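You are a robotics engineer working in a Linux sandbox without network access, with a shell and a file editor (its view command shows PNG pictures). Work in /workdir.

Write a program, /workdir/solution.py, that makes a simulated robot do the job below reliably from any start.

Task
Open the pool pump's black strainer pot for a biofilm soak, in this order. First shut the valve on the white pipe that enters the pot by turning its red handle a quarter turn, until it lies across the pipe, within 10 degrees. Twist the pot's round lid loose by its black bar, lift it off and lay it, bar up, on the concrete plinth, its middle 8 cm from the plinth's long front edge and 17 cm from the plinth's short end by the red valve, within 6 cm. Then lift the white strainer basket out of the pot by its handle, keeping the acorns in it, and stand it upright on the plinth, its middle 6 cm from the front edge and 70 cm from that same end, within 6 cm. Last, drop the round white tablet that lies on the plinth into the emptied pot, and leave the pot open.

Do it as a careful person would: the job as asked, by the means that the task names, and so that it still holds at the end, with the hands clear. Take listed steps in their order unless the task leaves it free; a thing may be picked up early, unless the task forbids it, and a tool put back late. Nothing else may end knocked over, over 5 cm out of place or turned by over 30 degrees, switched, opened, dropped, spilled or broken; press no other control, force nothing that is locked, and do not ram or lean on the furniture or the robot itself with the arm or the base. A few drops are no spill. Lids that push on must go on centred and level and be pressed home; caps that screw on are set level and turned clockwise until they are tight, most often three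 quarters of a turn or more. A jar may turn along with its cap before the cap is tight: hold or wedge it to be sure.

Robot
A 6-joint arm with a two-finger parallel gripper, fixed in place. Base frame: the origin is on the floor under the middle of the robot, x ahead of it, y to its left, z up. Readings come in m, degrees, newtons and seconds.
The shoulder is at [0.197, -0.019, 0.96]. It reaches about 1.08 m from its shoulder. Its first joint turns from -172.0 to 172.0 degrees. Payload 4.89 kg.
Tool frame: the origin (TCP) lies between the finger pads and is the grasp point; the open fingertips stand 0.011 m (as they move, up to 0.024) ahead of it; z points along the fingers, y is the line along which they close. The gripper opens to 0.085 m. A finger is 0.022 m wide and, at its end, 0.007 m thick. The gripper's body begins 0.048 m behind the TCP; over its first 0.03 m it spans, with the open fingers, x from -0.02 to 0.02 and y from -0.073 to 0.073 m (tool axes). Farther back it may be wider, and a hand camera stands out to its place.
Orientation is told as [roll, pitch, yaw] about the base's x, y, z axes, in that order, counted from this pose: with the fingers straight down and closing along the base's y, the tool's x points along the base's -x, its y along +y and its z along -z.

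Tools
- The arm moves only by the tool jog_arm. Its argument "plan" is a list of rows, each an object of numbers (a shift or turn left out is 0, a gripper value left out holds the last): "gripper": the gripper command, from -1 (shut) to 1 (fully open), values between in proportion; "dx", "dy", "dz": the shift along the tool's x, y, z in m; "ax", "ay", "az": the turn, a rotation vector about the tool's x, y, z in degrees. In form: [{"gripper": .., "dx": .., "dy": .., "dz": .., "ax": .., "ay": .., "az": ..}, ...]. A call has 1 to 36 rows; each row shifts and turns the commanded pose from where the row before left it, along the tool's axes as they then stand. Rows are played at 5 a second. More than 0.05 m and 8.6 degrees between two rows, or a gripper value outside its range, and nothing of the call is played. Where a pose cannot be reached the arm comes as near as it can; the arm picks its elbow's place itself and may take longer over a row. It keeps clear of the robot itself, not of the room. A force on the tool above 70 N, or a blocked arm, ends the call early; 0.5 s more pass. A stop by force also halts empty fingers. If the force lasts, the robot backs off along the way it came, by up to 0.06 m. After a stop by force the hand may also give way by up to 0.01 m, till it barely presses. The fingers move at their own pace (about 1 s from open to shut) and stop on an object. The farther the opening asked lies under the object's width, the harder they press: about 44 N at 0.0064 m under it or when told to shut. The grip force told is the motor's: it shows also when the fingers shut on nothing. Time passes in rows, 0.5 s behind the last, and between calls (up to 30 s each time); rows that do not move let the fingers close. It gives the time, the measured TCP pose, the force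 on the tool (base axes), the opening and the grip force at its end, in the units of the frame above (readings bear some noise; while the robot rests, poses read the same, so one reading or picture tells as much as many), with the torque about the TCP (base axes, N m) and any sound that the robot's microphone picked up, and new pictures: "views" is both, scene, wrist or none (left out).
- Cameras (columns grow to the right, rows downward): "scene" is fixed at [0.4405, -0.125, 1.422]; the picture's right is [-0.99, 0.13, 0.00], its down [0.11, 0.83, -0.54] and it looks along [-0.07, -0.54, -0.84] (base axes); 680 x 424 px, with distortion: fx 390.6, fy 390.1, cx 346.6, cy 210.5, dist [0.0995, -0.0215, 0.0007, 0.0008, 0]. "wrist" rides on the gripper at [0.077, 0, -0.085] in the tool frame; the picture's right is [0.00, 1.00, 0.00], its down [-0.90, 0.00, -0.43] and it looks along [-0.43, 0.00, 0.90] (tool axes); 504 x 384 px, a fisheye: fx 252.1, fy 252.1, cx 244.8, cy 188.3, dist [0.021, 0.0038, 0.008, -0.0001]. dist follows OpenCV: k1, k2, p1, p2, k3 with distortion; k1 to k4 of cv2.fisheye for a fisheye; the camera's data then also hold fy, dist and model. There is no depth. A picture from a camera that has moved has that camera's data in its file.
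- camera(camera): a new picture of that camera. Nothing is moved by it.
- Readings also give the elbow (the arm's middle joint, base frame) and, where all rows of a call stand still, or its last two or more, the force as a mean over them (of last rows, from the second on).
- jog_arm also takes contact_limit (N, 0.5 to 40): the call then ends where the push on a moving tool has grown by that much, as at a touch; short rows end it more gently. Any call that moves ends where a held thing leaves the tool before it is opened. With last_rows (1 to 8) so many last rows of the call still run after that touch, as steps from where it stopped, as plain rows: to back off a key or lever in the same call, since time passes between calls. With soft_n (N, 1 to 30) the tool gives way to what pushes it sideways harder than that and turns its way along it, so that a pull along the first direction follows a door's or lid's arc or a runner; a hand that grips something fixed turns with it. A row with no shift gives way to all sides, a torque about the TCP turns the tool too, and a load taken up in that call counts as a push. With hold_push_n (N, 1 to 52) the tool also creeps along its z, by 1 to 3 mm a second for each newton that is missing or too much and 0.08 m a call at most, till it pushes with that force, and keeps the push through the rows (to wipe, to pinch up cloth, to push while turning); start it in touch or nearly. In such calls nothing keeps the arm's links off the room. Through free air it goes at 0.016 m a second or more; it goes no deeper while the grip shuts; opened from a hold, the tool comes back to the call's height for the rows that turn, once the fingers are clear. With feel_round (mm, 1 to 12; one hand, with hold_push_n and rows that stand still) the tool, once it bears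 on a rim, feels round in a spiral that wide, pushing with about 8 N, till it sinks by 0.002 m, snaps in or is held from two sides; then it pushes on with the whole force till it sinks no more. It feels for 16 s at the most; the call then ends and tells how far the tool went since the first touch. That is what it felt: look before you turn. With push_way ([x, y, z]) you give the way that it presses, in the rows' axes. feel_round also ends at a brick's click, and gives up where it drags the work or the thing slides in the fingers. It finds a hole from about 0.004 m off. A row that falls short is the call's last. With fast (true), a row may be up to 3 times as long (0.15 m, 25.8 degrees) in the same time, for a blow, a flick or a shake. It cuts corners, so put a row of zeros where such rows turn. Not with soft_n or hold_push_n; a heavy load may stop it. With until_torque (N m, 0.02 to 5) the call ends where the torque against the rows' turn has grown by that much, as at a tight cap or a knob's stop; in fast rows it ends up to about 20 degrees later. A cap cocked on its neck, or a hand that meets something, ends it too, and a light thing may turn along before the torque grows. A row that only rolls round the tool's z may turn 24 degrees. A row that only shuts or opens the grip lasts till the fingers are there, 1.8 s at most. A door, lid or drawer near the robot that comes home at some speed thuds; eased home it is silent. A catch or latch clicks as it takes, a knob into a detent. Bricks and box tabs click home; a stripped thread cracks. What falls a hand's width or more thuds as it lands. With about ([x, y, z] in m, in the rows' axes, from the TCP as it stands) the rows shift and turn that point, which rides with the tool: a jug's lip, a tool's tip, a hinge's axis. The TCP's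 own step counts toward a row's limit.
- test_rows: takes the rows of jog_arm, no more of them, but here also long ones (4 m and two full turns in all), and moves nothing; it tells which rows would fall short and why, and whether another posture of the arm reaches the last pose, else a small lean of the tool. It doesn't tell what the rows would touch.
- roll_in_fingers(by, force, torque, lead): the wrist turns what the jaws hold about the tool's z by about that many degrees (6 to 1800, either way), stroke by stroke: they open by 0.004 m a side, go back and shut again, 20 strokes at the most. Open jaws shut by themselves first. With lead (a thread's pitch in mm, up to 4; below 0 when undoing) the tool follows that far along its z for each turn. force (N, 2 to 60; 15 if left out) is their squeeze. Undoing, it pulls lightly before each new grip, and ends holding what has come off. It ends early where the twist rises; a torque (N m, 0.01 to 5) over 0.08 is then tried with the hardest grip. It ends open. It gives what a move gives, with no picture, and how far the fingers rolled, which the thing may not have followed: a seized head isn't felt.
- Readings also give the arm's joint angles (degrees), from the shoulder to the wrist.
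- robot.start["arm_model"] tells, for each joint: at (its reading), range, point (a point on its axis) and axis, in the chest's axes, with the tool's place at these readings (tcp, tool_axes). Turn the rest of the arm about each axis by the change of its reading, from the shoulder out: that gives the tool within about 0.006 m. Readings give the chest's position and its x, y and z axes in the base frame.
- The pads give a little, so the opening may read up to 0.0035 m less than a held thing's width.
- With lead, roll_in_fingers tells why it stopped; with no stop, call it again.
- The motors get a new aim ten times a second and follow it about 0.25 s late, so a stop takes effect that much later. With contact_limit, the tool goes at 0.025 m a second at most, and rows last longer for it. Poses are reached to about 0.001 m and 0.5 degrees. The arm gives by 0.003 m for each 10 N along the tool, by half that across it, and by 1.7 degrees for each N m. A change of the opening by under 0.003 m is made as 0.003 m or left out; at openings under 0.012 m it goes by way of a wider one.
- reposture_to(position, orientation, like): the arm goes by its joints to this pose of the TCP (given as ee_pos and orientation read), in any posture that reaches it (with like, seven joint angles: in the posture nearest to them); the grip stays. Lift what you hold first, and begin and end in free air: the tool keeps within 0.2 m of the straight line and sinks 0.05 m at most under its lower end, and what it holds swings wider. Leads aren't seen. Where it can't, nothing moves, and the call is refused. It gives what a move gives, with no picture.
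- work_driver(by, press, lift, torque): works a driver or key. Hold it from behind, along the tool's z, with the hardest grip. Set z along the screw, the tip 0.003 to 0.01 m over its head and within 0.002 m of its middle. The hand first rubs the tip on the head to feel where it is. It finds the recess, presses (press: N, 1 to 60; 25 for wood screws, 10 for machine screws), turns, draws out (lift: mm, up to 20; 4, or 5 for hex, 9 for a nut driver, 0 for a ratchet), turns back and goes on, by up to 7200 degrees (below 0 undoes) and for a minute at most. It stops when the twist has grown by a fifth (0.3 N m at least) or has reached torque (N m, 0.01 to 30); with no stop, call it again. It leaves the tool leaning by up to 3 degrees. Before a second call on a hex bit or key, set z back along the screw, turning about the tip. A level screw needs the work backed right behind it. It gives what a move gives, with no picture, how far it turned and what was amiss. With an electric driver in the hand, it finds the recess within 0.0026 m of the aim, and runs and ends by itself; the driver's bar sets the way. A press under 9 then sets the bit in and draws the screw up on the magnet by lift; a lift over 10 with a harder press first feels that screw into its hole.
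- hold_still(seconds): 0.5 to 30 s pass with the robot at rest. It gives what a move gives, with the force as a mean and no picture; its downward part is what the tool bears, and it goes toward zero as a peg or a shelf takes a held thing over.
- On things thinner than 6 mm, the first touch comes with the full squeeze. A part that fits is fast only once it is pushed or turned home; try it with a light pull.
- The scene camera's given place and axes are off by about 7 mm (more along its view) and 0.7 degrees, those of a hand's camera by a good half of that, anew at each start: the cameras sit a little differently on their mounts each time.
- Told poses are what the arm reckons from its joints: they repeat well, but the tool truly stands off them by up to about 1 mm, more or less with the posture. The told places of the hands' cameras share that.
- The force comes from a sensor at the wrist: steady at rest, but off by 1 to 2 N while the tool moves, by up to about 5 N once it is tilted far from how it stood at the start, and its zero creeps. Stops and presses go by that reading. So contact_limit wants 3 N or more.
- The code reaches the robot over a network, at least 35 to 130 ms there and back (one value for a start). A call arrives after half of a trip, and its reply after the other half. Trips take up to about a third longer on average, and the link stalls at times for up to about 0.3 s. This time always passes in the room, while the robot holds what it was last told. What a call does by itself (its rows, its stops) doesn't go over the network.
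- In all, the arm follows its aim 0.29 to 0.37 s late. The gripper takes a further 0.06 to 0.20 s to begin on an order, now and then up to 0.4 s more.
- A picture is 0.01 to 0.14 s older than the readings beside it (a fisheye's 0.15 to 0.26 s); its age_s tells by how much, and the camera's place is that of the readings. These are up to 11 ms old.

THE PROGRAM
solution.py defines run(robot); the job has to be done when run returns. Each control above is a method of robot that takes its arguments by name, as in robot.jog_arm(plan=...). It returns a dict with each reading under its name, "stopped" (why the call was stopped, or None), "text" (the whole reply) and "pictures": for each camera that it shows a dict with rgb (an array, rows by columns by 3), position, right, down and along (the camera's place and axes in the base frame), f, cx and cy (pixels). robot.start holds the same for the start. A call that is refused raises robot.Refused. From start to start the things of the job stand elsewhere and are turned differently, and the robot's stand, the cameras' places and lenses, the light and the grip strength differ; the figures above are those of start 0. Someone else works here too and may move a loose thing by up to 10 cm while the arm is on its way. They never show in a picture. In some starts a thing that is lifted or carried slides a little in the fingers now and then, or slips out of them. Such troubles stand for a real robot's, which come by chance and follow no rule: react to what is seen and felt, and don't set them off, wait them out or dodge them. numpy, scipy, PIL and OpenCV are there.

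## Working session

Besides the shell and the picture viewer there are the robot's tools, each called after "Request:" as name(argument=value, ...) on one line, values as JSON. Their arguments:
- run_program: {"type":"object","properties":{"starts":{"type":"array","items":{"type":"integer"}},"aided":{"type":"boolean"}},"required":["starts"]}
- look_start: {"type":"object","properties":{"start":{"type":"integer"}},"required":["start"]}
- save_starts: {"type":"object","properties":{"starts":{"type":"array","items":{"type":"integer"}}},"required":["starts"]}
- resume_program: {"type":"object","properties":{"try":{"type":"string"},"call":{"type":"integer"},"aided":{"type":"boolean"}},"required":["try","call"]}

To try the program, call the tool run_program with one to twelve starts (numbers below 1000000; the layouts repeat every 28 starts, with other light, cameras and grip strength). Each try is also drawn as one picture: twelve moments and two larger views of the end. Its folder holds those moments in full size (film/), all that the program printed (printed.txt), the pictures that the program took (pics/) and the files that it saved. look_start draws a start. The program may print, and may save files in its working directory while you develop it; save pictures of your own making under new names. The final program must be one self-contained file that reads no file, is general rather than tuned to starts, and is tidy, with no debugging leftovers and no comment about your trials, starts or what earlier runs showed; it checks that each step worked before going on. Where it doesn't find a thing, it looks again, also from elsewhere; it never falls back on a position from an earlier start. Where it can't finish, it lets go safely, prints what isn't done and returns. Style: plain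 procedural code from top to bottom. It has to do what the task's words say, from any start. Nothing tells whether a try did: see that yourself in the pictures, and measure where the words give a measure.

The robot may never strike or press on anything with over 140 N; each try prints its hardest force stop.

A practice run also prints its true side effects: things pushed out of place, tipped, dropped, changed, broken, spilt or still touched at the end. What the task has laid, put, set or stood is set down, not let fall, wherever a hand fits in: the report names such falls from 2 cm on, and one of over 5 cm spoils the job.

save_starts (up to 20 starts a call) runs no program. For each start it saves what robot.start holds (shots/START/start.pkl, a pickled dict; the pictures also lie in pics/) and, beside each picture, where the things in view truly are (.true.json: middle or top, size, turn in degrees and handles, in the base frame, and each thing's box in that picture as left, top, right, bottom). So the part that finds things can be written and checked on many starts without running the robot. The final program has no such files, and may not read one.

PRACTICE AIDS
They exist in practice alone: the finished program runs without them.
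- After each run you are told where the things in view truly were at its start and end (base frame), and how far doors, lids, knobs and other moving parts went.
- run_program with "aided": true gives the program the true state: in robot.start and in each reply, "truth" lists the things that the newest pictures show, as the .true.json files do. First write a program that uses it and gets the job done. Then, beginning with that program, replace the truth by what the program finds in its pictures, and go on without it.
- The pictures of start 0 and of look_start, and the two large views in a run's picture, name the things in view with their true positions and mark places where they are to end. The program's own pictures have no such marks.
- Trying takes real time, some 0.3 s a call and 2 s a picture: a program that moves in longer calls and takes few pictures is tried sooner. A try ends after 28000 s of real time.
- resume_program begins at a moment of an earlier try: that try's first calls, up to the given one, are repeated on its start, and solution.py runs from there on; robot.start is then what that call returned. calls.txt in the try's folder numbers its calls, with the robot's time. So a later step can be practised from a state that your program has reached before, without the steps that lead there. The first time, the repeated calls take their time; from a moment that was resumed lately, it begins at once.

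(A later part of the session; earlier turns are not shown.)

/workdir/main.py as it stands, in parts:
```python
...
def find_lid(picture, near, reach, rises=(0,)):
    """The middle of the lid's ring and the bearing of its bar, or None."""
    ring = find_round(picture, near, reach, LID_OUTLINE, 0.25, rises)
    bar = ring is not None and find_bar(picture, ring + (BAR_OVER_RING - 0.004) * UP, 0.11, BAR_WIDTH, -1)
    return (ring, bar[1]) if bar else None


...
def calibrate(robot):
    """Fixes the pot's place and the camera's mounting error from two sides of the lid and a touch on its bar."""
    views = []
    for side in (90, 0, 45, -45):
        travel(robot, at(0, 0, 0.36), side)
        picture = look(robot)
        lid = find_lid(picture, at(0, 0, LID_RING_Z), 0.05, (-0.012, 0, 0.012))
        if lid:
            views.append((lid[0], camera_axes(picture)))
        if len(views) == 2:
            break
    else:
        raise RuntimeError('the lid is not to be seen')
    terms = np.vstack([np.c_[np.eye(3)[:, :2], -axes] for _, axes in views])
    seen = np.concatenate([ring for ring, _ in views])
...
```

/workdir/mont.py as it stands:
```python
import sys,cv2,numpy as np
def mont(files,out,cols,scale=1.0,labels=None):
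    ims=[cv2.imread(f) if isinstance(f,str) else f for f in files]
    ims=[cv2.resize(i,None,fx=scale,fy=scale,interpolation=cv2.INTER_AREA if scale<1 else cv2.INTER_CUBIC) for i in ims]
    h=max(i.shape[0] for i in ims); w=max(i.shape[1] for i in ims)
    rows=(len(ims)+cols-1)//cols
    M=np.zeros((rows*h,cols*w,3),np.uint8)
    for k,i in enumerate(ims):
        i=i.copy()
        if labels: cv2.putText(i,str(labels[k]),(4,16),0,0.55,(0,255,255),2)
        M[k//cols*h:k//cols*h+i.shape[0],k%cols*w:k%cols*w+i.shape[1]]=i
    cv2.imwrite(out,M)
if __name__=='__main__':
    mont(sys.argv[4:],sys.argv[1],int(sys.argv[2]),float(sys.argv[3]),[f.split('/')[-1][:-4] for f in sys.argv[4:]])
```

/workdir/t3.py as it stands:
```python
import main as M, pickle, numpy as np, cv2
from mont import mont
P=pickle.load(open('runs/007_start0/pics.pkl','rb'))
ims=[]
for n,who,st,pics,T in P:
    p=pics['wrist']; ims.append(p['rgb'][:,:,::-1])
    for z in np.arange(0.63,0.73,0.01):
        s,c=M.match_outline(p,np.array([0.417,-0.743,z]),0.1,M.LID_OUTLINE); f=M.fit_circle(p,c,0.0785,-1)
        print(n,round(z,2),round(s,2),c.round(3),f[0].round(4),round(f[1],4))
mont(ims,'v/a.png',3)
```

View /workdir/v/a.png

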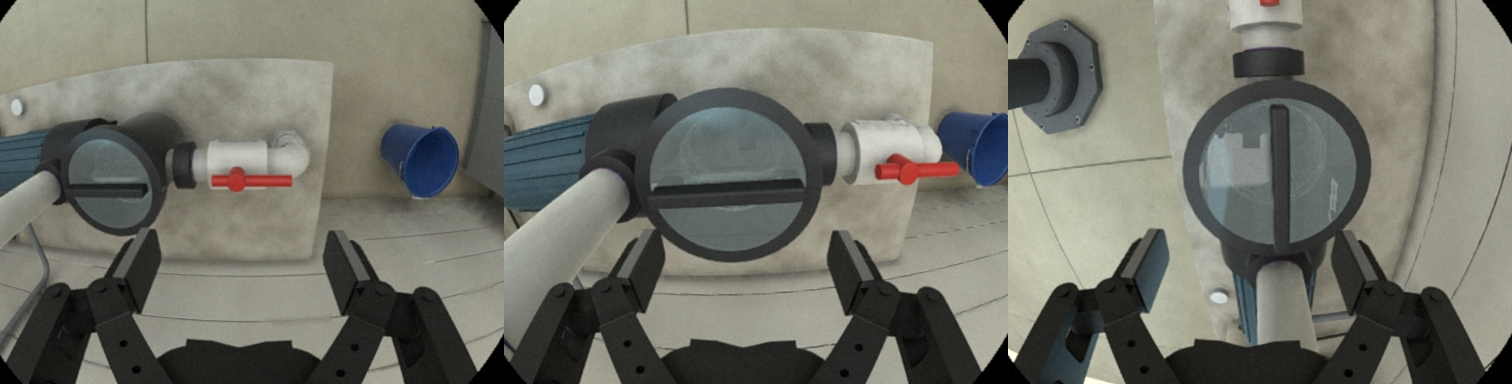

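```bash
cd /workdir; sed -i 's/^LID_OUTLINE = .*/LID_OUTLINE = [(0.0785, -1)]/; s/find_round(picture, near, reach, LID_OUTLINE, 0.25, rises)/find_round(picture, near, reach, LID_OUTLINE, 0.5, rises)/; s/(-0.012, 0, 0.012))/np.arange(-0.021, 0.022, 0.007))/' main.py; python3 t3.py | head -20; cat main.py dbg.py > solution.py
```

```text
2 0.63 0.33 [ 0.399 -0.771  0.63 ] [ 0.3996 -0.7711  0.63  ] 0.0793
2 0.64 0.34 [ 0.391 -0.747  0.64 ] [ 0.3909 -0.7471  0.64  ] 0.0795
2 0.65 0.37 [ 0.413 -0.751  0.65 ] [ 0.4134 -0.7599  0.65  ] 0.0842
2 0.66 0.54 [ 0.415 -0.751  0.66 ] [ 0.4149 -0.7524  0.66  ] 0.0822
2 0.67 0.8 [ 0.417 -0.743  0.67 ] [ 0.4164 -0.7443  0.67  ] 0.0798
2 0.68 0.82 [ 0.419 -0.737  0.68 ] [ 0.4179 -0.7362  0.68  ] 0.0774
2 0.69 0.63 [ 0.419 -0.729  0.69 ] [ 0.4194 -0.7281  0.69  ] 0.075
2 0.7 0.53 [ 0.411 -0.717  0.7  ] [ 0.4112 -0.7172  0.7   ] 0.0799
2 0.71 0.59 [ 0.413 -0.707  0.71 ] [ 0.4136 -0.7073  0.71  ] 0.0784
2 0.72 0.48 [ 0.417 -0.699  0.72 ] [ 0.4163 -0.6978  0.72  ] 0.0768
4 0.63 0.34 [ 0.437 -0.777  0.63 ] [ 0.4357 -0.7769  0.63  ] 0.0785
4 0.64 0.34 [ 0.435 -0.769  0.64 ] [ 0.4348 -0.7686  0.64  ] 0.0772
4 0.65 0.29 [ 0.433 -0.751  0.65 ] [ 0.4323 -0.7507  0.65  ] 0.0785
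4 0.66 0.37 [ 0.413 -0.753  0.66 ] [ 0.4194 -0.7489  0.66  ] 0.0836
4 0.67 0.76 [ 0.417 -0.745  0.67 ] [ 0.4171 -0.7446  0.67  ] 0.0801
4 0.68 0.8 [ 0.415 -0.741  0.68 ] [ 0.4148 -0.7405  0.68  ] 0.0766
4 0.69 0.41 [ 0.405 -0.737  0.69 ] [ 0.4044 -0.737   0.69  ] 0.0788
4 0.7 0.22 [ 0.347 -0.681  0.7  ] [ 0.3475 -0.6814  0.7   ] 0.0783
4 0.71 0.29 [ 0.423 -0.737  0.71 ] [ 0.4238 -0.7376  0.71  ] 0.0801
4 0.72 0.39 [ 0.417 -0.735  0.72 ] [ 0.4183 -0.7353  0.72  ] 0.0778
```

Request:
run_program(starts=[0,10], aided=true)

```text
start 0: the program ran to its end; ended at 192 s after 100 calls; force stops 0; side effects: none; picture: runs/008_start0/film.png
truly, at the start (base frame, m): suction valve middle [0.575, -0.585, 0.648], turned to 0.0 degrees (shut -90.0, open 0.0); strainer lid middle [0.417, -0.743, 0.673], turned 45.0 degrees; pump plinth middle [0.11, -1.171, 0.21], turned 45.0 degrees; strainer basket middle [0.417, -0.743, 0.549], turned 45.0 degrees; pump plinth top [0.095, -0.873, 0.42], turned 45.0 degrees; pool tablet middle [-0.004, -0.955, 0.43], turned -59.0 degrees
truly, at the end (base frame, m): suction valve middle [0.576, -0.603, 0.648], turned to -86.6 degrees (shut -90.0, open 0.0); strainer lid middle [0.497, -0.475, 0.446], turned 135.0 degrees; pump plinth middle [0.11, -1.171, 0.21], turned 45.0 degrees; strainer basket middle [0.123, -0.812, 0.519], turned 134.0 degrees; pump plinth top [0.095, -0.873, 0.42], turned 45.0 degrees; pool tablet middle [0.002, -0.987, 0.43], turned -55.0 degrees; feeder cap middle [-0.092, -1.11, 0.707], turned 45.0 degrees; feed valve middle [-0.143, -1.06, 0.526], turned to 0.0 degrees (shut 0.0, open 90.0); acorn middle [0.116, -0.846, 0.432], turned -86.0 degrees; acorn middle [0.146, -0.841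, 0.432], turned -26.0 degrees; acorn middle [0.136, -0.777, 0.432], turned 94.0 degrees; acorn middle [0.16, -0.806, 0.432], turned 34.0 degrees
truly, parts that move: suction valve turns from -90 (shut) to 0 (open) degrees: 0 at the start, -86.6 to 0 on the way, -86.6 at the end; feed valve turns from 0 (shut) to 90 (open) degrees: 0 at the start, 0 to 0 on the way, 0 at the end
   round 0.0785 0.83
   bar 0.37 46.0 0.009
   rough [ 0.4172 -0.7399  0.4204] 44.373270699469956
   round 0.0785 0.82
   bar 0.37 45.0 0.007
   round 0.0785 0.82
   bar 0.49 45.0 0.0
   edge 0.153 0.006
   edge 0.349 0.008
   fine [ 0.417  -0.7424  0.4209] 44.7 [ 0.0012  0.0005 -0.0017] 0.196 0.426
Done: finding the pump
   valve [0.2132 0.0003 0.231 ] -0.1
   valve [ 0.2111 -0.0018  0.231 ] -86.7
Done: shutting the valve
   round 0.0785 0.76
   bar 0.47 45.0 0.0
   lid [-2.00e-04  1.00e-04  2.55e-01] 45.0
   down True [0.     0.0002 0.0084]
   round 0.0785 0.88
   bar 0.45 135.0 0.0
   lid [0.2453 0.1328 0.0325] 135.0
Done: laying the lid aside
   round 0.0675 0.59
   bar 0.78 45.0 0.001
   basket [-0.0006  0.001   0.2239] 45.0
   down True [ 0.0003 -0.0001  0.0013]
   round 0.0675 0.68
   bar 0.44 134.0 0.0
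   basket [-0.2581  0.1591  0.1964] 134.0
Done: standing the basket aside
   tablet 0.87 [-0.449  0.147  0.02 ]
   tablet at [-0.4486  0.1469  0.02  ]
   plan (60, 40, np.float64(0.0107), np.float64(0.0034))
   tablet 0.82 [-0.447  0.148  0.02 ]
   shift [-0.0005  0.0011  0.    ]
   !! 85 drop_tablet>pick_tablet>move>glide stopped in row 5: the held thing left the tool; the commanded pose is now the measured one []
   tablet 0.88 [-0.427  0.183  0.02 ]
   tablet at [-0.4262  0.1827  0.02  ]
   plan (80, 40, np.float64(0.0296), np.float64(0.0251))
   tablet 0.81 [-0.426  0.186  0.02 ]
   shift [-0.0018  0.0015  0.    ]
   tablet 0.86 [-0.466  0.121  0.02 ]
   tablet at [-0.4665  0.1198  0.02  ]
   plan None
Stopped, as the hand cannot get at the tablet. Not done: dropping the tablet in

start 10: the program ran to its end; ended at 204 s after 102 calls; force stops 0; side effects: none; picture: runs/008_start10/film.png
truly, at the start (base frame, m): suction valve middle [0.61, -0.549, 0.648], turned to 0.0 degrees (shut -90.0, open 0.0); strainer lid middle [0.452, -0.707, 0.673], turned 45.0 degrees; pump plinth middle [0.146, -1.136, 0.21], turned 45.0 degrees; strainer basket middle [0.452, -0.707, 0.549], turned 45.0 degrees; pump plinth top [0.131, -0.838, 0.42], turned 45.0 degrees; pool tablet middle [0.095, -0.919, 0.43], turned -177.0 degrees
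truly, at the end (base frame, m): suction valve middle [0.611, -0.568, 0.648], turned to -87.0 degrees (shut -90.0, open 0.0); strainer lid middle [0.53, -0.446, 0.446], turned 135.0 degrees; pump plinth middle [0.146, -1.136, 0.21], turned 45.0 degrees; strainer basket middle [0.155, -0.782, 0.519], turned 134.0 degrees; pump plinth top [0.131, -0.838, 0.42], turned 45.0 degrees
truly, parts that move: suction valve turns from -90 (shut) to 0 (open) degrees: 0 at the start, -87 to 0 on the way, -87 at the end; feed valve turns from 0 (shut) to 90 (open) degrees: 0 at the start, 0 to 0 on the way, 0 at the end
   round 0.0785 0.81
   bar 0.33 46.0 0.009
   rough [ 0.4531 -0.7124  0.4296] 44.88129141977552
   round 0.0785 0.8
   bar 0.36 45.0 0.006
   round 0.0785 0.82
   bar 0.44 45.0 0.0
   edge 0.104 0.007
   edge 0.385 0.006
   fine [ 0.4529 -0.7083  0.4206] 44.78 [ 0.0062 -0.0057  0.0046] 0.196 0.422
Done: finding the pump
   valve [2.136e-01 1.000e-04 2.310e-01] 0.4
   valve [ 0.2112 -0.0024  0.231 ] -86.8
Done: shutting the valve
   round 0.0785 0.8
   bar 0.44 45.0 0.0
   lid [1.00e-04 2.00e-04 2.55e-01] 45.0
   down True [ 0.0001  0.     -0.0007]
   round 0.0785 0.86
   bar 0.45 135.0 0.0
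   lid [0.2385 0.1308 0.0326] 135.0
Done: laying the lid aside
   round 0.0675 0.59
   bar 0.94 45.0 0.001
   basket [-2.000e-04  1.200e-03  2.233e-01] 45.0
   down True [-0.0003 -0.001   0.0006]
   round 0.0675 0.56
   bar 0.63 134.0 0.0
   basket [-0.2647  0.1574  0.1961] 134.0
Done: standing the basket aside
   tablet 0.87 [-0.403  0.103  0.02 ]
   tablet at [-0.4037  0.1015  0.02  ]
   plan (100, 45, np.float64(0.0038), np.float64(0.0028))
   tablet 0.33 [-0.418  0.138  0.02 ]
   tablet 0.87 [-0.48   0.124  0.02 ]
   tablet at [-0.4808  0.1246  0.02  ]
   plan (50, 40, np.float64(0.0077), np.float64(0.0029))
   tablet 0.85 [-0.479  0.126  0.02 ]
   shift [-0.     0.002  0.   ]
   !! 98 drop_tablet>set_opening None ['heard: thud']
   in pot 0.0018 3.5586908 4.5907106
Done: dropping the tablet in
```

```bash
cd /workdir && cat -n main.py
```

```text
     1	"""Opens the pool pump's strainer pot for a soak: valve, lid, basket, tablet.
     2	
     3	Places are counted in the pump's frame, which is measured anew on each run. Its origin lies on the
     4	plinth under the pot's middle, u runs along the pipe to the valve, v to the plinth's front, z up.
     5	Lengths are in metres, angles in degrees.
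     6	"""
     7	import cv2
     8	import numpy as np
     9	from scipy.spatial.transform import Rotation
    10	
    11	UP = np.array([0.0, 0.0, 1.0])
    12	
    13	# Sizes of the pump's parts.
    14	VALVE_U, HANDLE_Z, HANDLE_LENGTH, HANDLE_TAIL, HANDLE_WIDTH = 0.211, 0.231, 0.125, 0.04, 0.018
    15	LID_RING_Z, LID_RING_HEIGHT, BAR_OVER_RING, BAR_WIDTH = 0.255, 0.028, 0.024, 0.016
    16	POT_FLOOR_Z, POT_RIM_Z = 0.03, 0.245
    17	BASKET_RIM_HEIGHT, BAIL_OVER_RIM, BAIL_WIDTH = 0.15, 0.042, 0.009
    18	TABLET_HEIGHT, TABLET_WIDTH = 0.02, 0.05
    19	
    20	# Round outlines as (radius, +1 if brighter outside or -1 if brighter inside).
    21	LID_OUTLINE = [(0.0785, -1)]
    22	BASKET_OUTLINE = [(0.0675, -1), (0.062, 1)]
    23	TABLET_OUTLINE = [(0.0245, -1)]
    24	
    25	# The task's places, as distances from the plinth's (short end, front edge).
    26	LID_GOAL, BASKET_GOAL = (0.17, 0.08), (0.70, 0.06)
    27	
    28	FULL_OPENING, SHUT_TIP = 0.085, 0.024
    29	GIVE = np.array([0.00015, 0.00015, 0.0003])  # how far the arm yields to a newton, tool axes
    30	ATTEMPTS = 4
    31	
    32	state = {}  # the last readings, the pump's frame and the wrist camera's mounting error
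    33	
    34	
    35	# ---------------------------------------------------------------- geometry
    36	
    37	def heading(degrees):
    38	    angle = np.radians(degrees)
    39	    return np.stack([np.cos(angle), np.sin(angle), 0 * angle], -1)
    40	
    41	
    42	def bearing(vector):
    43	    return np.degrees(np.arctan2(vector[1], vector[0]))
    44	
    45	
    46	def wrap(angle, low, period=360):
    47	    return (angle - low) % period + low
    48	
    49	
    50	def pump_axes():
    51	    return np.column_stack([heading(state['yaw']), heading(state['yaw'] + 90), UP])
    52	
    53	
    54	def at(u, v, z):
    55	    return state['origin'] + pump_axes() @ [u, v, z]
    56	
    57	
    58	def local(point):
    59	    return (point - state['origin']) @ pump_axes()
    60	
    61	
    62	def hand(side, tilt=0.0):
    63	    """Tool axes with the fingers down, the camera at the angle `side` from u, leaning that way by `tilt`."""
    64	    return Rotation.from_euler('ZY', [state['yaw'] + side, tilt], degrees=True).as_matrix() @ np.diag([1, -1, -1])
    65	
    66	
    67	def goal_of(distances):
    68	    return np.array([state['end'] - distances[0], state['front'] - distances[1]])
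    69	
    70	
    71	# ---------------------------------------------------------------- motion
    72	
    73	def tool_pose():
    74	    turn = Rotation.from_euler('xyz', state['reading']['orientation'], degrees=True).as_matrix()
    75	    return np.array(state['reading']['ee_pos']), turn @ np.diag([-1, 1, -1])
    76	
    77	
    78	def hand_side():
    79	    return wrap(bearing(tool_pose()[1][:, 0]) - state['yaw'], -135)
    80	
    81	
    82	def holds(width):
    83	    return abs(state['reading']['finger_gap'] - width) < max(0.004, 0.15 * width)
    84	
    85	
    86	def jog(robot, rows, **options):
    87	    """Plays the rows; tells whether they all ran."""
    88	    for first in range(0, len(rows), 36):
    89	        state['reading'] = robot.jog_arm(plan=rows[first:first + 36], **options)
    90	        if state['reading']['stopped']:
    91	            return False
    92	    return True
    93	
    94	
    95	def row_of(shift, turn=(0, 0, 0)):
    96	    return dict(zip(('dx', 'dy', 'dz', 'ax', 'ay', 'az'), map(float, [*shift, *turn])))
    97	
    98	
    99	def glide(robot, goal, axes=None, speed=0.2, **options):
   100	    """Goes straight toward a pose; tells whether it arrived."""
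   101	    start, start_axes = tool_pose()
   102	    turn = Rotation.from_matrix(start_axes.T @ (start_axes if axes is None else axes)).as_rotvec(degrees=True)
   103	    count = 1 + int(max(np.linalg.norm(goal - start) * 5 / speed, np.linalg.norm(turn) / min(7, 50 * speed + 1)))
   104	    rows = [row_of((goal - start) / count @ start_axes @ Rotation.from_rotvec(turn * k / count, degrees=True).as_matrix(),
   105	                   turn / count) for k in range(count)]
   106	    return jog(robot, rows, **options) and np.linalg.norm(tool_pose()[0] - goal) < 0.008
   107	
   108	
   109	def move(robot, goal, axes=None, speed=0.2):
   110	    if not glide(robot, goal, axes, speed) and not glide(robot, goal, axes, 0.025, contact_limit=10):
   111	        raise RuntimeError('the arm is blocked or cannot reach')
   112	
   113	
   114	def feel(robot, goal, speed=0.025, limit=6):
   115	    """Goes slowly toward a place; tells whether it touched something on the way."""
   116	    glide(robot, goal, speed=speed, contact_limit=limit)
   117	    return bool(state['reading']['stopped'])
   118	
   119	
   120	def set_opening(robot, width):
   121	    jog(robot, [{'gripper': 2 * width / FULL_OPENING - 1}])
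   122	
   123	
   124	def relief(free_way=np.zeros(3)):
   125	    """A row that yields to the force on the hand, except along the way in which it works."""
   126	    force = np.array(state['reading']['force'])
   127	    force -= free_way * (force @ free_way)
   128	    return row_of(np.clip(0.7 * GIVE * (force @ tool_pose()[1]), -0.004, 0.004))
   129	
   130	
   131	def carry(robot, stops, width, speed=0.1):
   132	    """Takes the held thing through (place, axes) stops; tells whether it is still in the hand."""
   133	    for goal, axes in stops:
   134	        arrived = glide(robot, goal, axes, speed)
   135	        if not holds(width):
   136	            return False
   137	        if not arrived:
   138	            move(robot, goal, axes, 0.05)
   139	    return holds(width)
   140	
   141	
   142	def rise(robot, z):
   143	    here = tool_pose()[0]
   144	    if local(here)[2] < z:
   145	        move(robot, here + (z - local(here)[2]) * UP, speed=0.12)
   146	
   147	
   148	def travel(robot, goal, side):
   149	    """Takes the empty hand to a place above the pump's parts, swinging the camera round by the front."""
   150	    if abs(side - hand_side()) > 150:
   151	        move(robot, tool_pose()[0], hand((side + hand_side()) / 2))
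   152	    move(robot, goal, hand(side))
   153	
   154	
   155	# ---------------------------------------------------------------- pictures
   156	
   157	def camera_axes(picture):
   158	    return np.column_stack([picture['right'], picture['down'], picture['along']])
   159	
   160	
   161	def look(robot):
   162	    jog(robot, [{}], views='wrist')
   163	    picture = dict(state['reading']['pictures']['wrist'])
   164	    picture['position'] = picture['position'] + camera_axes(picture) @ state['mount_error']
   165	    return picture
   166	
   167	
   168	def sample(picture, points):
   169	    """The colours that the wrist camera sees at an array of points."""
   170	    x, y, z = np.moveaxis((points - picture['position']) @ camera_axes(picture), -1, 0)
   171	    off_axis = np.hypot(x, y) + 1e-9
   172	    angle = np.arctan2(off_axis, z)
   173	    scale = angle * np.polyval([*picture['dist'][::-1], 1], angle ** 2) / off_axis
   174	    columns, rows = picture['cx'] + picture['f'] * x * scale, picture['cy'] + picture['fy'] * y * scale
   175	    maps = [values.reshape(-1, z.shape[-1]).astype(np.float32) for values in (columns, rows)]
   176	    colours = cv2.remap(picture['rgb'].astype(np.float32), *maps, cv2.INTER_LINEAR, borderMode=cv2.BORDER_REPLICATE)
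   177	    return colours.reshape(points.shape)
   178	
   179	
   180	def whiteness(picture, points):
   181	    return np.log(sample(picture, points).min(-1) + 20)
   182	
   183	
   184	def level_grid(middle, reach, pitch):
   185	    steps = np.arange(-round(reach / pitch), round(reach / pitch) + 1) * pitch
   186	    return middle + np.stack([*np.meshgrid(steps, steps), np.zeros((len(steps), len(steps)))], -1)
   187	
   188	
   189	def red_patch(colours):
   190	    red, green, blue = np.moveaxis(colours.astype(float), -1, 0)
   191	    mask = red > 1.7 * np.maximum(green, blue) + 8
   192	    count, labels, stats, _ = cv2.connectedComponentsWithStats(mask.astype(np.uint8))
   193	    return labels == 1 + np.argmax(stats[1:, cv2.CC_STAT_AREA]) if count > 1 else mask
   194	
   195	
   196	def red_ray(picture):
   197	    """The line of sight to the red handle as (camera place, direction), or None."""
   198	    rows, columns = np.nonzero(red_patch(picture['rgb']))
   199	    if len(rows) < 25:
   200	        return None
   201	    lens = np.array([[picture['f'], 0, picture['cx']], [0, picture['fy'], picture['cy']], [0, 0, 1]])
   202	    model = cv2.fisheye if picture['model'] == 'fisheye' else cv2
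   203	    pixel = np.array([[[columns.mean(), rows.mean()]]])
   204	    ray = camera_axes(picture) @ [*model.undistortPoints(pixel, lens, np.array(picture['dist'], float)).ravel(), 1]
   205	    return np.array(picture['position']), ray / np.linalg.norm(ray)
   206	
   207	
   208	def crossing(rays):
   209	    """The point where lines of sight meet, or None if they do not fix one."""
   210	    across = [np.eye(3) - np.outer(way, way) for _, way in rays]
   211	    if len(rays) < 2 or np.linalg.eigvalsh(sum(across))[0] < 0.04:
   212	        return None
   213	    point = np.linalg.solve(sum(across), sum(a @ eye for a, (eye, _) in zip(across, rays)))
   214	    return point if max(np.linalg.norm(a @ (point - eye)) for a, (eye, _) in zip(across, rays)) < 0.05 else None
   215	
   216	
   217	def find_handle(picture, near):
   218	    """The red handle's hub and the bearing of its long arm, or None."""
   219	    grid = level_grid(near, 0.2, 0.001)
   220	    points = grid[red_patch(sample(picture, grid))]
   221	    if len(points) < 800:
   222	        return None
   223	    middle = points.mean(0)
   224	    way = np.linalg.eigh(np.cov(points.T))[1][:, -1]
   225	    if sum(np.percentile((points - middle) @ way, [1, 99])) < 0:
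   226	        way = -way
   227	    along = (points - middle) @ way
   228	    low, high = np.percentile(along, [1, 99])
   229	    if not 0.8 < (high - low) / HANDLE_LENGTH < 1.25:
   230	        return None
   231	    tail, tip = [points[abs((along - low) / (high - low) - share) < 0.08].mean(0) for share in (0.08, 0.85)]
   232	    way = heading(bearing(tip - tail))
   233	    centre = tail + way * ((middle - tail) @ way + (low + high) / 2)
   234	    return centre - way * (HANDLE_LENGTH / 2 - HANDLE_TAIL), bearing(way)
   235	
   236	
   237	def match_outline(picture, near, reach, outline):
   238	    """How well (0 to 1) and where a level round outline fits best, within reach of a point."""
   239	    pitch = 0.002
   240	    size = max(radius for radius, _ in outline) + 2 * pitch
   241	    grid = level_grid(near, reach + size, pitch)
   242	    slope = np.stack(np.gradient(cv2.GaussianBlur(whiteness(picture, grid), (0, 0), 1.0))[::-1])
   243	    slope /= np.hypot(*slope) + 0.015
   244	    offsets = level_grid(0, size, pitch)
   245	    distance = np.linalg.norm(offsets, axis=-1) + 1e-9
   246	    weight = sum(sign * np.exp(-((distance - radius) / pitch) ** 2) for radius, sign in outline)
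   247	    score = sum(cv2.filter2D(slope[k], -1, weight * offsets[..., k] / distance) for k in (0, 1)) / abs(weight).sum()
   248	    score[np.linalg.norm(grid - near, axis=-1) > reach] = 0
   249	    best = np.unravel_index(score.argmax(), score.shape)
   250	    return score[best], grid[best]
   251	
   252	
   253	def fit_circle(picture, middle, radius, sign):
   254	    """The middle and radius of the round edge that lies near the given one."""
   255	    ways = heading(np.arange(0, 360, 4.0))
   256	    for span in (0.006, 0.003):
   257	        radii = radius + np.arange(-span, span, 0.00025)
   258	        profiles = sample(picture, middle + radii[:, None] * ways[:, None]).min(-1)
   259	        slope = sign * np.gradient(cv2.GaussianBlur(profiles, (0, 0), 3, sigmaY=0.5), axis=1)
   260	        points = ways[:, :2] * radii[slope.argmax(1), None]
   261	        keep = slope.max(1) >= min(0.4 * np.median(slope.max(1)), np.median(slope.max(1)))
   262	        for _ in range(4):
   263	            terms = np.c_[2 * points, np.ones(len(points))]
   264	            x, y, rest = np.linalg.lstsq(terms[keep], (points[keep] ** 2).sum(1), rcond=None)[0]
   265	            radius = np.sqrt(rest + x * x + y * y)
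   266	            miss = abs(np.linalg.norm(points - [x, y], axis=1) - radius)
   267	            keep = miss <= 2.5 * np.median(miss) + 0.0002
   268	        middle = middle + [x, y, 0]
   269	    return middle, radius
   270	
   271	
   272	def find_round(picture, near, reach, outline, least, rises=(0,)):
   273	    """The middle of a round outline, its height taken from its apparent size; or None."""
   274	    score, middle = max((match_outline(picture, near + dz * UP, reach, outline) for dz in rises), key=lambda m: m[0])
   275	    print('   round', outline[0][0], round(score, 2))  # DEV
   276	    if score < least:
   277	        return None
   278	    middle, radius = fit_circle(picture, middle, *outline[0])
   279	    return picture['position'] + (middle - picture['position']) * outline[0][0] / radius
   280	
   281	
   282	def find_bar(picture, middle, length, width, sign):
   283	    """The middle and bearing of a bright (sign 1) or dark (-1) level bar near a point, or None."""
   284	    turns, offsets = np.arange(0, 180, 1.0), np.arange(-0.03, 0.0301, 0.001)
   285	    points = (middle + offsets[:, None, None] * heading(turns + 90)[:, None, None]
   286	              + np.linspace(-length / 2, length / 2, 25)[:, None] * heading(turns)[:, None, None])
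   287	    inner = 2 * round(width / 0.002) - 1
   288	    kernel = np.r_[[-1 / 6] * 3, 0, np.ones(inner) / inner, 0, [-1 / 6] * 3]
   289	    score = cv2.filter2D(sign * whiteness(picture, points).mean(-1), -1, kernel[None])
   290	    score[:, abs(offsets) > 0.012] = 0
   291	    turn, offset = np.unravel_index(score.argmax(), score.shape)
   292	    print('   bar', round(score.max(), 2), turns[turn], round(offsets[offset], 3))  # DEV
   293	    if score.max() < 0.12:
   294	        return None
   295	    return middle + offsets[offset] * heading(turns[turn] + 90), turns[turn]
   296	
   297	
   298	def find_edge(picture, start, end, outward):
   299	    """How far outward from a line on the plinth its edge lies, or None."""
   300	    offsets = np.arange(0, 0.2, 0.002)
   301	    points = np.linspace(start, end, 60)[:, None] + offsets[:, None] * outward
   302	    image = cv2.GaussianBlur(np.log(sample(picture, points) + 20), (0, 0), 1.2)
   303	    step = np.linalg.norm(np.median(image[:, 4:] - image[:, :-4], axis=0), axis=-1)
< truncated lines 305-450 >
...l(robot, grasp + 0.045 * UP, angle + 180)
   450	        if not feel(robot, grasp):
   451	            set_opening(robot, 0)
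   452	            if holds(HANDLE_WIDTH):
   453	                turn_handle(robot, hub)
   454	            set_opening(robot, 0.05)
   455	        rise(robot, 0.32)
   456	
   457	
   458	# ---------------------------------------------------------------- lid and basket
   459	
   460	def set_down(robot, u, v, grasp_z, width):
   461	    """Lowers the held thing until the plinth bears it, and lets go."""
   462	    touched = feel(robot, at(u, v, grasp_z - 0.012), 0.015)
   463	    print('   down', touched, (local(tool_pose()[0]) - [u, v, grasp_z]).round(4))  # DEV
   464	    if holds(width) and not touched:
   465	        raise RuntimeError('the plinth is not felt under the held thing')
   466	    set_opening(robot, width + 0.025)
   467	
   468	
   469	def locate_lid(robot, first):
   470	    """Looks for the lid on the pot and on the plinth, beginning at a likely (u, v)."""
   471	    for u, v in (first, (0, 0), goal_of(LID_GOAL), (0.1, 0.15)):
   472	        on_pot = np.hypot(u, v) < 0.06
   473	        travel(robot, at(u, v, 0.36), 0 if on_pot else 90)
   474	        z = LID_RING_Z if on_pot else LID_RING_HEIGHT
   475	        lid = find_lid(look(robot), at(u, v, z), 0.06 if on_pot else 0.15, (0, 0.01, 0.02))
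   476	        if lid:
   477	            return lid
   478	    raise RuntimeError('the lid is not to be seen')
   479	
   480	
   481	def twist_lid(robot):
   482	    """Turns the gripped lid anticlockwise as far as the camera has room; tells whether it then comes up."""
   483	    for _ in range(18):
   484	        left = 125 - hand_side()
   485	        if left < 2 or not jog(robot, [relief()] + [{'az': -float(min(left, 15) / 3)}] * 3):
   486	            break
   487	    jog(robot, [relief()])
   488	    return holds(BAR_WIDTH) and not feel(robot, tool_pose()[0] + 0.015 * UP, 0.015, 12)
   489	
   490	
   491	def lay_lid(robot):
   492	    goal = goal_of(LID_GOAL)
   493	    spot = goal + [-0.012, 0.016]  # leaves room by the pipe's elbow
   494	    lane = max(spot[1], 0.16)  # passes the valve's body
   495	    likely = (0, 0)
   496	    for attempt in range(2 * ATTEMPTS + 1):
   497	        ring, bar = locate_lid(robot, likely)
   498	        u, v, z = local(ring)
   499	        print('   lid', local(ring).round(4), bar)  # DEV
   500	        on_pot = z > LID_RING_Z / 2
   501	        if not on_pot and np.hypot(u - goal[0], v - goal[1]) < 0.045:
   502	            return
   503	        if attempt == 2 * ATTEMPTS:
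   504	            raise RuntimeError('the lid does not come to its place')
   505	        set_opening(robot, 0.045)
   506	        grasp = ring + (BAR_OVER_RING + 0.002) * UP
   507	        travel(robot, at(u, v, 0.34), wrap(bar - state['yaw'], -80 if on_pot else 0, 180))
   508	        move(robot, grasp + 0.04 * UP, speed=0.1)
   509	        feel(robot, grasp)
   510	        set_opening(robot, 0)
   511	        likely = (u, v)
   512	        if holds(BAR_WIDTH) and (not on_pot or twist_lid(robot)):
   513	            laid = LID_RING_HEIGHT + BAR_OVER_RING + 0.002
   514	            high = 0.345 if on_pot else laid + 0.04
   515	            stops = [(at(u, v, high), None), (at(spot[0], lane, high), hand(90)),
   516	                     (at(spot[0], lane, laid + 0.05), None), (at(*spot, laid + 0.035), None)]
   517	            if carry(robot, stops, BAR_WIDTH):
   518	                set_down(robot, *spot, laid, BAR_WIDTH)
   519	            likely = local(tool_pose()[0])[:2]
   520	        set_opening(robot, 0.045)
   521	        rise(robot, 0.34)
   522	
   523	
   524	def locate_basket(robot, first):
   525	    """Looks for the basket in the pot and on the plinth, beginning at a likely (u, v)."""
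   526	    for u, v in (first, (0, 0), (-0.05, 0.15), goal_of(BASKET_GOAL)):
   527	        in_pot = np.hypot(u, v) < 0.06
   528	        over_pump(robot, u, v, 0.33, 0 if in_pot else 90)
   529	        z = BASKET_RIM_HEIGHT + (POT_FLOOR_Z if in_pot else 0)
   530	        basket = find_basket(look(robot), at(u, v, z), 0.03 if in_pot else 0.12, (-0.008, 0, 0.008))
   531	        if basket:
   532	            return basket
   533	    raise RuntimeError('the basket is not to be seen')
   534	
   535	
   536	def over_pump(robot, u, v, z, side):
   537	    """Travels above the pump's parts, in front of the upright pipe behind the pot."""
   538	    from_u, from_v, from_z = local(tool_pose()[0])
   539	    if min(u, from_u) < -0.06 and min(v, from_v) < 0.1:
   540	        travel(robot, at(0, 0.16, max(z, from_z)), 90)
   541	    travel(robot, at(u, v, z), side)
   542	
   543	
   544	def stand_basket(robot):
   545	    goal = goal_of(BASKET_GOAL)
   546	    spot = np.array([goal[0] + 0.015, max(goal[1], 0.158)])  # leaves room by the motor and the tablet
   547	    lane = spot[1] + 0.008
   548	    likely = (0, 0)
   549	    for attempt in range(ATTEMPTS + 1):
   550	        bail, turn = locate_basket(robot, likely)
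   551	        u, v, z = local(bail)
   552	        print('   basket', local(bail).round(4), turn)  # DEV
   553	        in_pot = np.hypot(u, v) < 0.06
   554	        if not in_pot and np.hypot(u - goal[0], v - goal[1]) < 0.045:
   555	            return
   556	        if attempt == ATTEMPTS:
   557	            raise RuntimeError('the basket does not come to its place')
   558	        stood = BASKET_RIM_HEIGHT + BAIL_OVER_RIM
   559	        z = stood + (POT_FLOOR_Z if in_pot else 0)
   560	        set_opening(robot, 0.036)
   561	        travel(robot, at(u, v, z + 0.05), wrap(turn - state['yaw'], -60 if in_pot else 0, 180))
   562	        feel(robot, at(u, v, z), limit=4)
   563	        set_opening(robot, 0)
   564	        likely = (u, v)
   565	        if holds(BAIL_WIDTH):
   566	            high = stood + (POT_RIM_Z + 0.035 if in_pot else 0.04)
   567	            stops = [(at(u, v, high), None), (at(u, lane, high), hand(90)),
   568	                     (at(spot[0], lane, stood + 0.06), None), (at(*spot, stood + 0.03), None)]
   569	            if in_pot:
   570	                stops.insert(2, (at(-0.16, lane + 0.01, high - 0.03), None))
   571	            if carry(robot, stops, BAIL_WIDTH, 0.08):
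   572	                set_down(robot, *spot, stood, BAIL_WIDTH)
   573	            likely = local(tool_pose()[0])[:2]
   574	        set_opening(robot, 0.036)
   575	        rise(robot, 0.3)
   576	        state['basket'] = spot
   577	
   578	
   579	# ---------------------------------------------------------------- tablet
   580	
   581	def hand_balls(opening):
   582	    """The hand as balls (x, y, z, radius) in tool axes: fingertips first, then fingers, body and camera."""
   583	    half = opening / 2
   584	    pairs = [(0.007, half + 0.003, 0.013, 0.005), (-0.007, half + 0.003, 0.013, 0.005), (0, half + 0.004, -0.012, 0.012),
   585	             (0, half + 0.012, -0.04, 0.018), (0, 0.054, -0.065, 0.021), (0, 0.054, -0.095, 0.021),
   586	             (0.08, 0.008, -0.098, 0.025)]
   587	    body = [(0, 0, -0.1, 0.04), (0, 0, -0.14, 0.043), (0, 0, -0.18, 0.043), (0, 0, -0.24, 0.065)]
   588	    return np.array([(x, side * y, z, r) for x, y, z, r in pairs for side in (1, -1)] + body)
   589	
   590	
   591	def room_around(points):
   592	    """The distances from points (pump frame) to the pump's parts, the tablet feeder and the basket."""
   593	    u, v, z = np.moveaxis(points, -1, 0)
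   594	
   595	    def outside(*gaps):
   596	        return np.linalg.norm(np.maximum(gaps, 0), axis=0) + np.minimum(np.max(gaps, axis=0), 0)
   597	
   598	    lying = [(-0.328, 0.138, 0.083), (-0.14, 0.05, 0.097)]  # motor and impeller case: middle, half length, radius
   599	    standing = [(0, 0, 0.085, 0.25), (-0.62, 0.1, 0.055, 0.31), (-0.62, 0.172, 0.03, 0.16),  # u, v, radius, height
   600	                (*state['basket'], 0.073, 0.2)]
   601	    return np.min([outside(abs(u - middle) - half, np.hypot(v, z - 0.12) - radius) for middle, half, radius in lying]
   602	                  + [outside(np.hypot(u - a, v - b) - radius, z - height) for a, b, radius, height in standing]
   603	                  + [outside(abs(u + 0.262) - 0.162, abs(v) - 0.07, z - 0.04)], axis=0)
   604	
   605	
   606	def spare_reach(robot, position, axes):
   607	    """How much farther the arm could stretch with the tool at this pose."""
   608	    model = robot.start['arm_model']
   609	    joints, lift_axis = np.array(model['point']), np.array(model['axis'][1])
   610	    tcp, tool_z = np.array(model['tcp']), np.array(model['tool_axes'][2])
   611	
   612	    def in_plane(vector):
   613	        return np.linalg.norm(vector - lift_axis * (vector @ lift_axis))
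   614	
   615	    longest = in_plane(joints[3] - joints[1]) + in_plane(joints[4] - joints[3])
   616	    hand_length = (tcp - joints[5]) @ tool_z
   617	    offset = (joints[5] - joints[0]) @ lift_axis
   618	    wrist_link = in_plane(tcp - hand_length * tool_z - joints[4])
   619	    wrist = position - hand_length * axes[:, 2] - robot.start['chest position'] - joints[0]
   620	    lift_axis = heading(bearing(wrist) + np.degrees(np.arccos(offset / np.hypot(*wrist[:2]))))
   621	    link = np.cross(axes[:, 2], lift_axis)
   622	    return longest - in_plane(wrist - wrist_link * link / np.linalg.norm(link))
   623	
   624	
   625	def plan_tablet_grasp(robot, top, opening):
   626	    """The pose that takes the tablet with the most room around the hand and with reach to spare."""
   627	    balls = hand_balls(opening)
   628	    best = (0.0, None)
   629	    for side in range(30, 151, 10):
   630	        for tilt in range(0, 46, 5):
   631	            axes = hand(side, tilt)
   632	            lowest_corner = axes @ [0.011 * (tilt > 0), 0, 0.02]
   633	            position = top - (TABLET_HEIGHT - 0.003) * UP - lowest_corner + 0.0001 * tilt * heading(state['yaw'] + side)
   634	            points = local(position + balls[:, :3] @ axes.T - np.array([0, 0.04, 0.08])[:, None, None] * axes[:, 2])
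   635	            over_plinth = np.hypot(np.maximum(points[0, :, 1] - state['front'], 0), points[0, :, 2]) - balls[:, 3]
   636	            room = min((room_around(points) - balls[:, 3]).min(), over_plinth[6:].min())
   637	            reach = spare_reach(robot, position, axes) - 0.006
   638	            score = min(room, reach, 0.02) + 0.1 * (min(room, 0.04) + min(reach, 0.04)) - 0.00005 * tilt
   639	            if min(room, reach) > 0 and (best[1] is None or score > best[0]):
   640	                best = (score, (position, axes))
   641	                dev = (side, tilt, round(room, 4), round(reach, 4))  # DEV
   642	    print('   plan', best[1] and dev)  # DEV
   643	    return best[1]
   644	
   645	
   646	def locate_tablet(robot):
   647	    """Looks along the plinth's front for the tablet."""
   648	    for u, v in ((-0.38, 0.19), (-0.3, 0.22), (-0.05, 0.17), (0.15, 0.15)):
   649	        over_pump(robot, u, v, 0.31, 90)
   650	        top = find_tablet(look(robot), at(u, 0.12, TABLET_HEIGHT), 0.25)
   651	        if top is not None:
   652	            return top
   653	    raise RuntimeError('the tablet is not to be seen')
   654	
   655	
   656	def pick_tablet(robot, top):
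   657	    """Takes the tablet and raises it above the basket; tells whether it is in the hand."""
   658	    opening = 0.072
   659	    grasp = plan_tablet_grasp(robot, top, opening)
   660	    if grasp is None:
   661	        raise RuntimeError('the hand cannot get at the tablet')
   662	    position, axes = grasp
   663	    ready = position - 0.08 * axes[:, 2]
   664	    u, v, _ = local(ready)
   665	    above = at(u, max(v, 0.2), 0.31)
   666	    set_opening(robot, opening)
   667	    move(robot, above, axes)
   668	    move(robot, ready, speed=0.12)
   669	    seen = find_tablet(look(robot), top, 0.04)
   670	    if seen is not None and np.linalg.norm(seen - top) < 0.008:
   671	        print('   shift', (seen - top).round(4))  # DEV
   672	        move(robot, position - 0.04 * axes[:, 2], speed=0.08)
   673	        if feel(robot, position, limit=5):
   674	            jog(robot, [{'dz': -0.003}])
   675	        set_opening(robot, 0)
   676	        if not holds(TABLET_WIDTH):
   677	            set_opening(robot, opening)
   678	        move(robot, ready, speed=0.06)
   679	    move(robot, above, speed=0.1)
   680	    return holds(TABLET_WIDTH)
   681	
   682	
   683	def tablet_in_pot(robot):
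   684	    for side in (0, 90):
   685	        over_pump(robot, *(-0.055 * heading(side)[:2]), 0.33, side)
   686	        points = level_grid(at(0, 0, POT_FLOOR_Z + TABLET_HEIGHT), 0.075, 0.002)
   687	        inside = np.linalg.norm(points - points.mean((0, 1)), axis=-1) < 0.072
   688	        shade = whiteness(look(robot), points)[inside]
   689	        area = (shade > np.median(shade) + 0.5).sum() * 0.002 ** 2
   690	        print('   in pot', area, np.median(shade), shade.max())  # DEV
   691	        if area > 0.0005:
   692	            return True
   693	    return False
   694	
   695	
   696	def drop_tablet(robot):
   697	    for _ in range(2 * ATTEMPTS):
   698	        top = locate_tablet(robot)
   699	        print('   tablet at', local(top).round(4))  # DEV
   700	        if not pick_tablet(robot, top):
   701	            continue
   702	        stops = [(at(-0.3, 0.18, 0.31), hand(90)), (at(0, 0.16, 0.31), None), (at(0, 0, 0.3), None)]
   703	        if carry(robot, stops, TABLET_WIDTH):
   704	            feel(robot, at(0, 0, POT_RIM_Z - 0.02))
   705	        set_opening(robot, 0.064)
   706	        rise(robot, 0.31)
   707	        if tablet_in_pot(robot):
   708	            return
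   709	    raise RuntimeError('the tablet does not come into the pot')
   710	
   711	
   712	# ---------------------------------------------------------------- the job
   713	
   714	def survey(robot):
   715	    find_pump(robot)
   716	    print('   rough', state['origin'].round(4), state['yaw'])  # DEV
   717	    calibrate(robot)
   718	    measure_plinth(robot)
   719	    print('   fine', state['origin'].round(4), round(state['yaw'], 2), state['mount_error'].round(4), state['front'], state['end'])  # DEV
   720	
   721	
   722	def run(robot):
   723	    state.clear()
   724	    state.update(reading=robot.start, yaw=0.0, mount_error=np.zeros(3))
   725	    steps = [('finding the pump', survey), ('shutting the valve', shut_valve), ('laying the lid aside', lay_lid),
   726	             ('standing the basket aside', stand_basket), ('dropping the tablet in', drop_tablet)]
   727	    for number, (name, step) in enumerate(steps):
   728	        try:
   729	            step(robot)
   730	        except (RuntimeError, robot.Refused) as trouble:
   731	            print(f'Stopped, as {trouble}. Not done:', ', '.join(name for name, _ in steps[number:]))
   732	            return
   733	        print('Done:', name)
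   734	    over_pump(robot, 0.05, 0.2, 0.42, 90)
```

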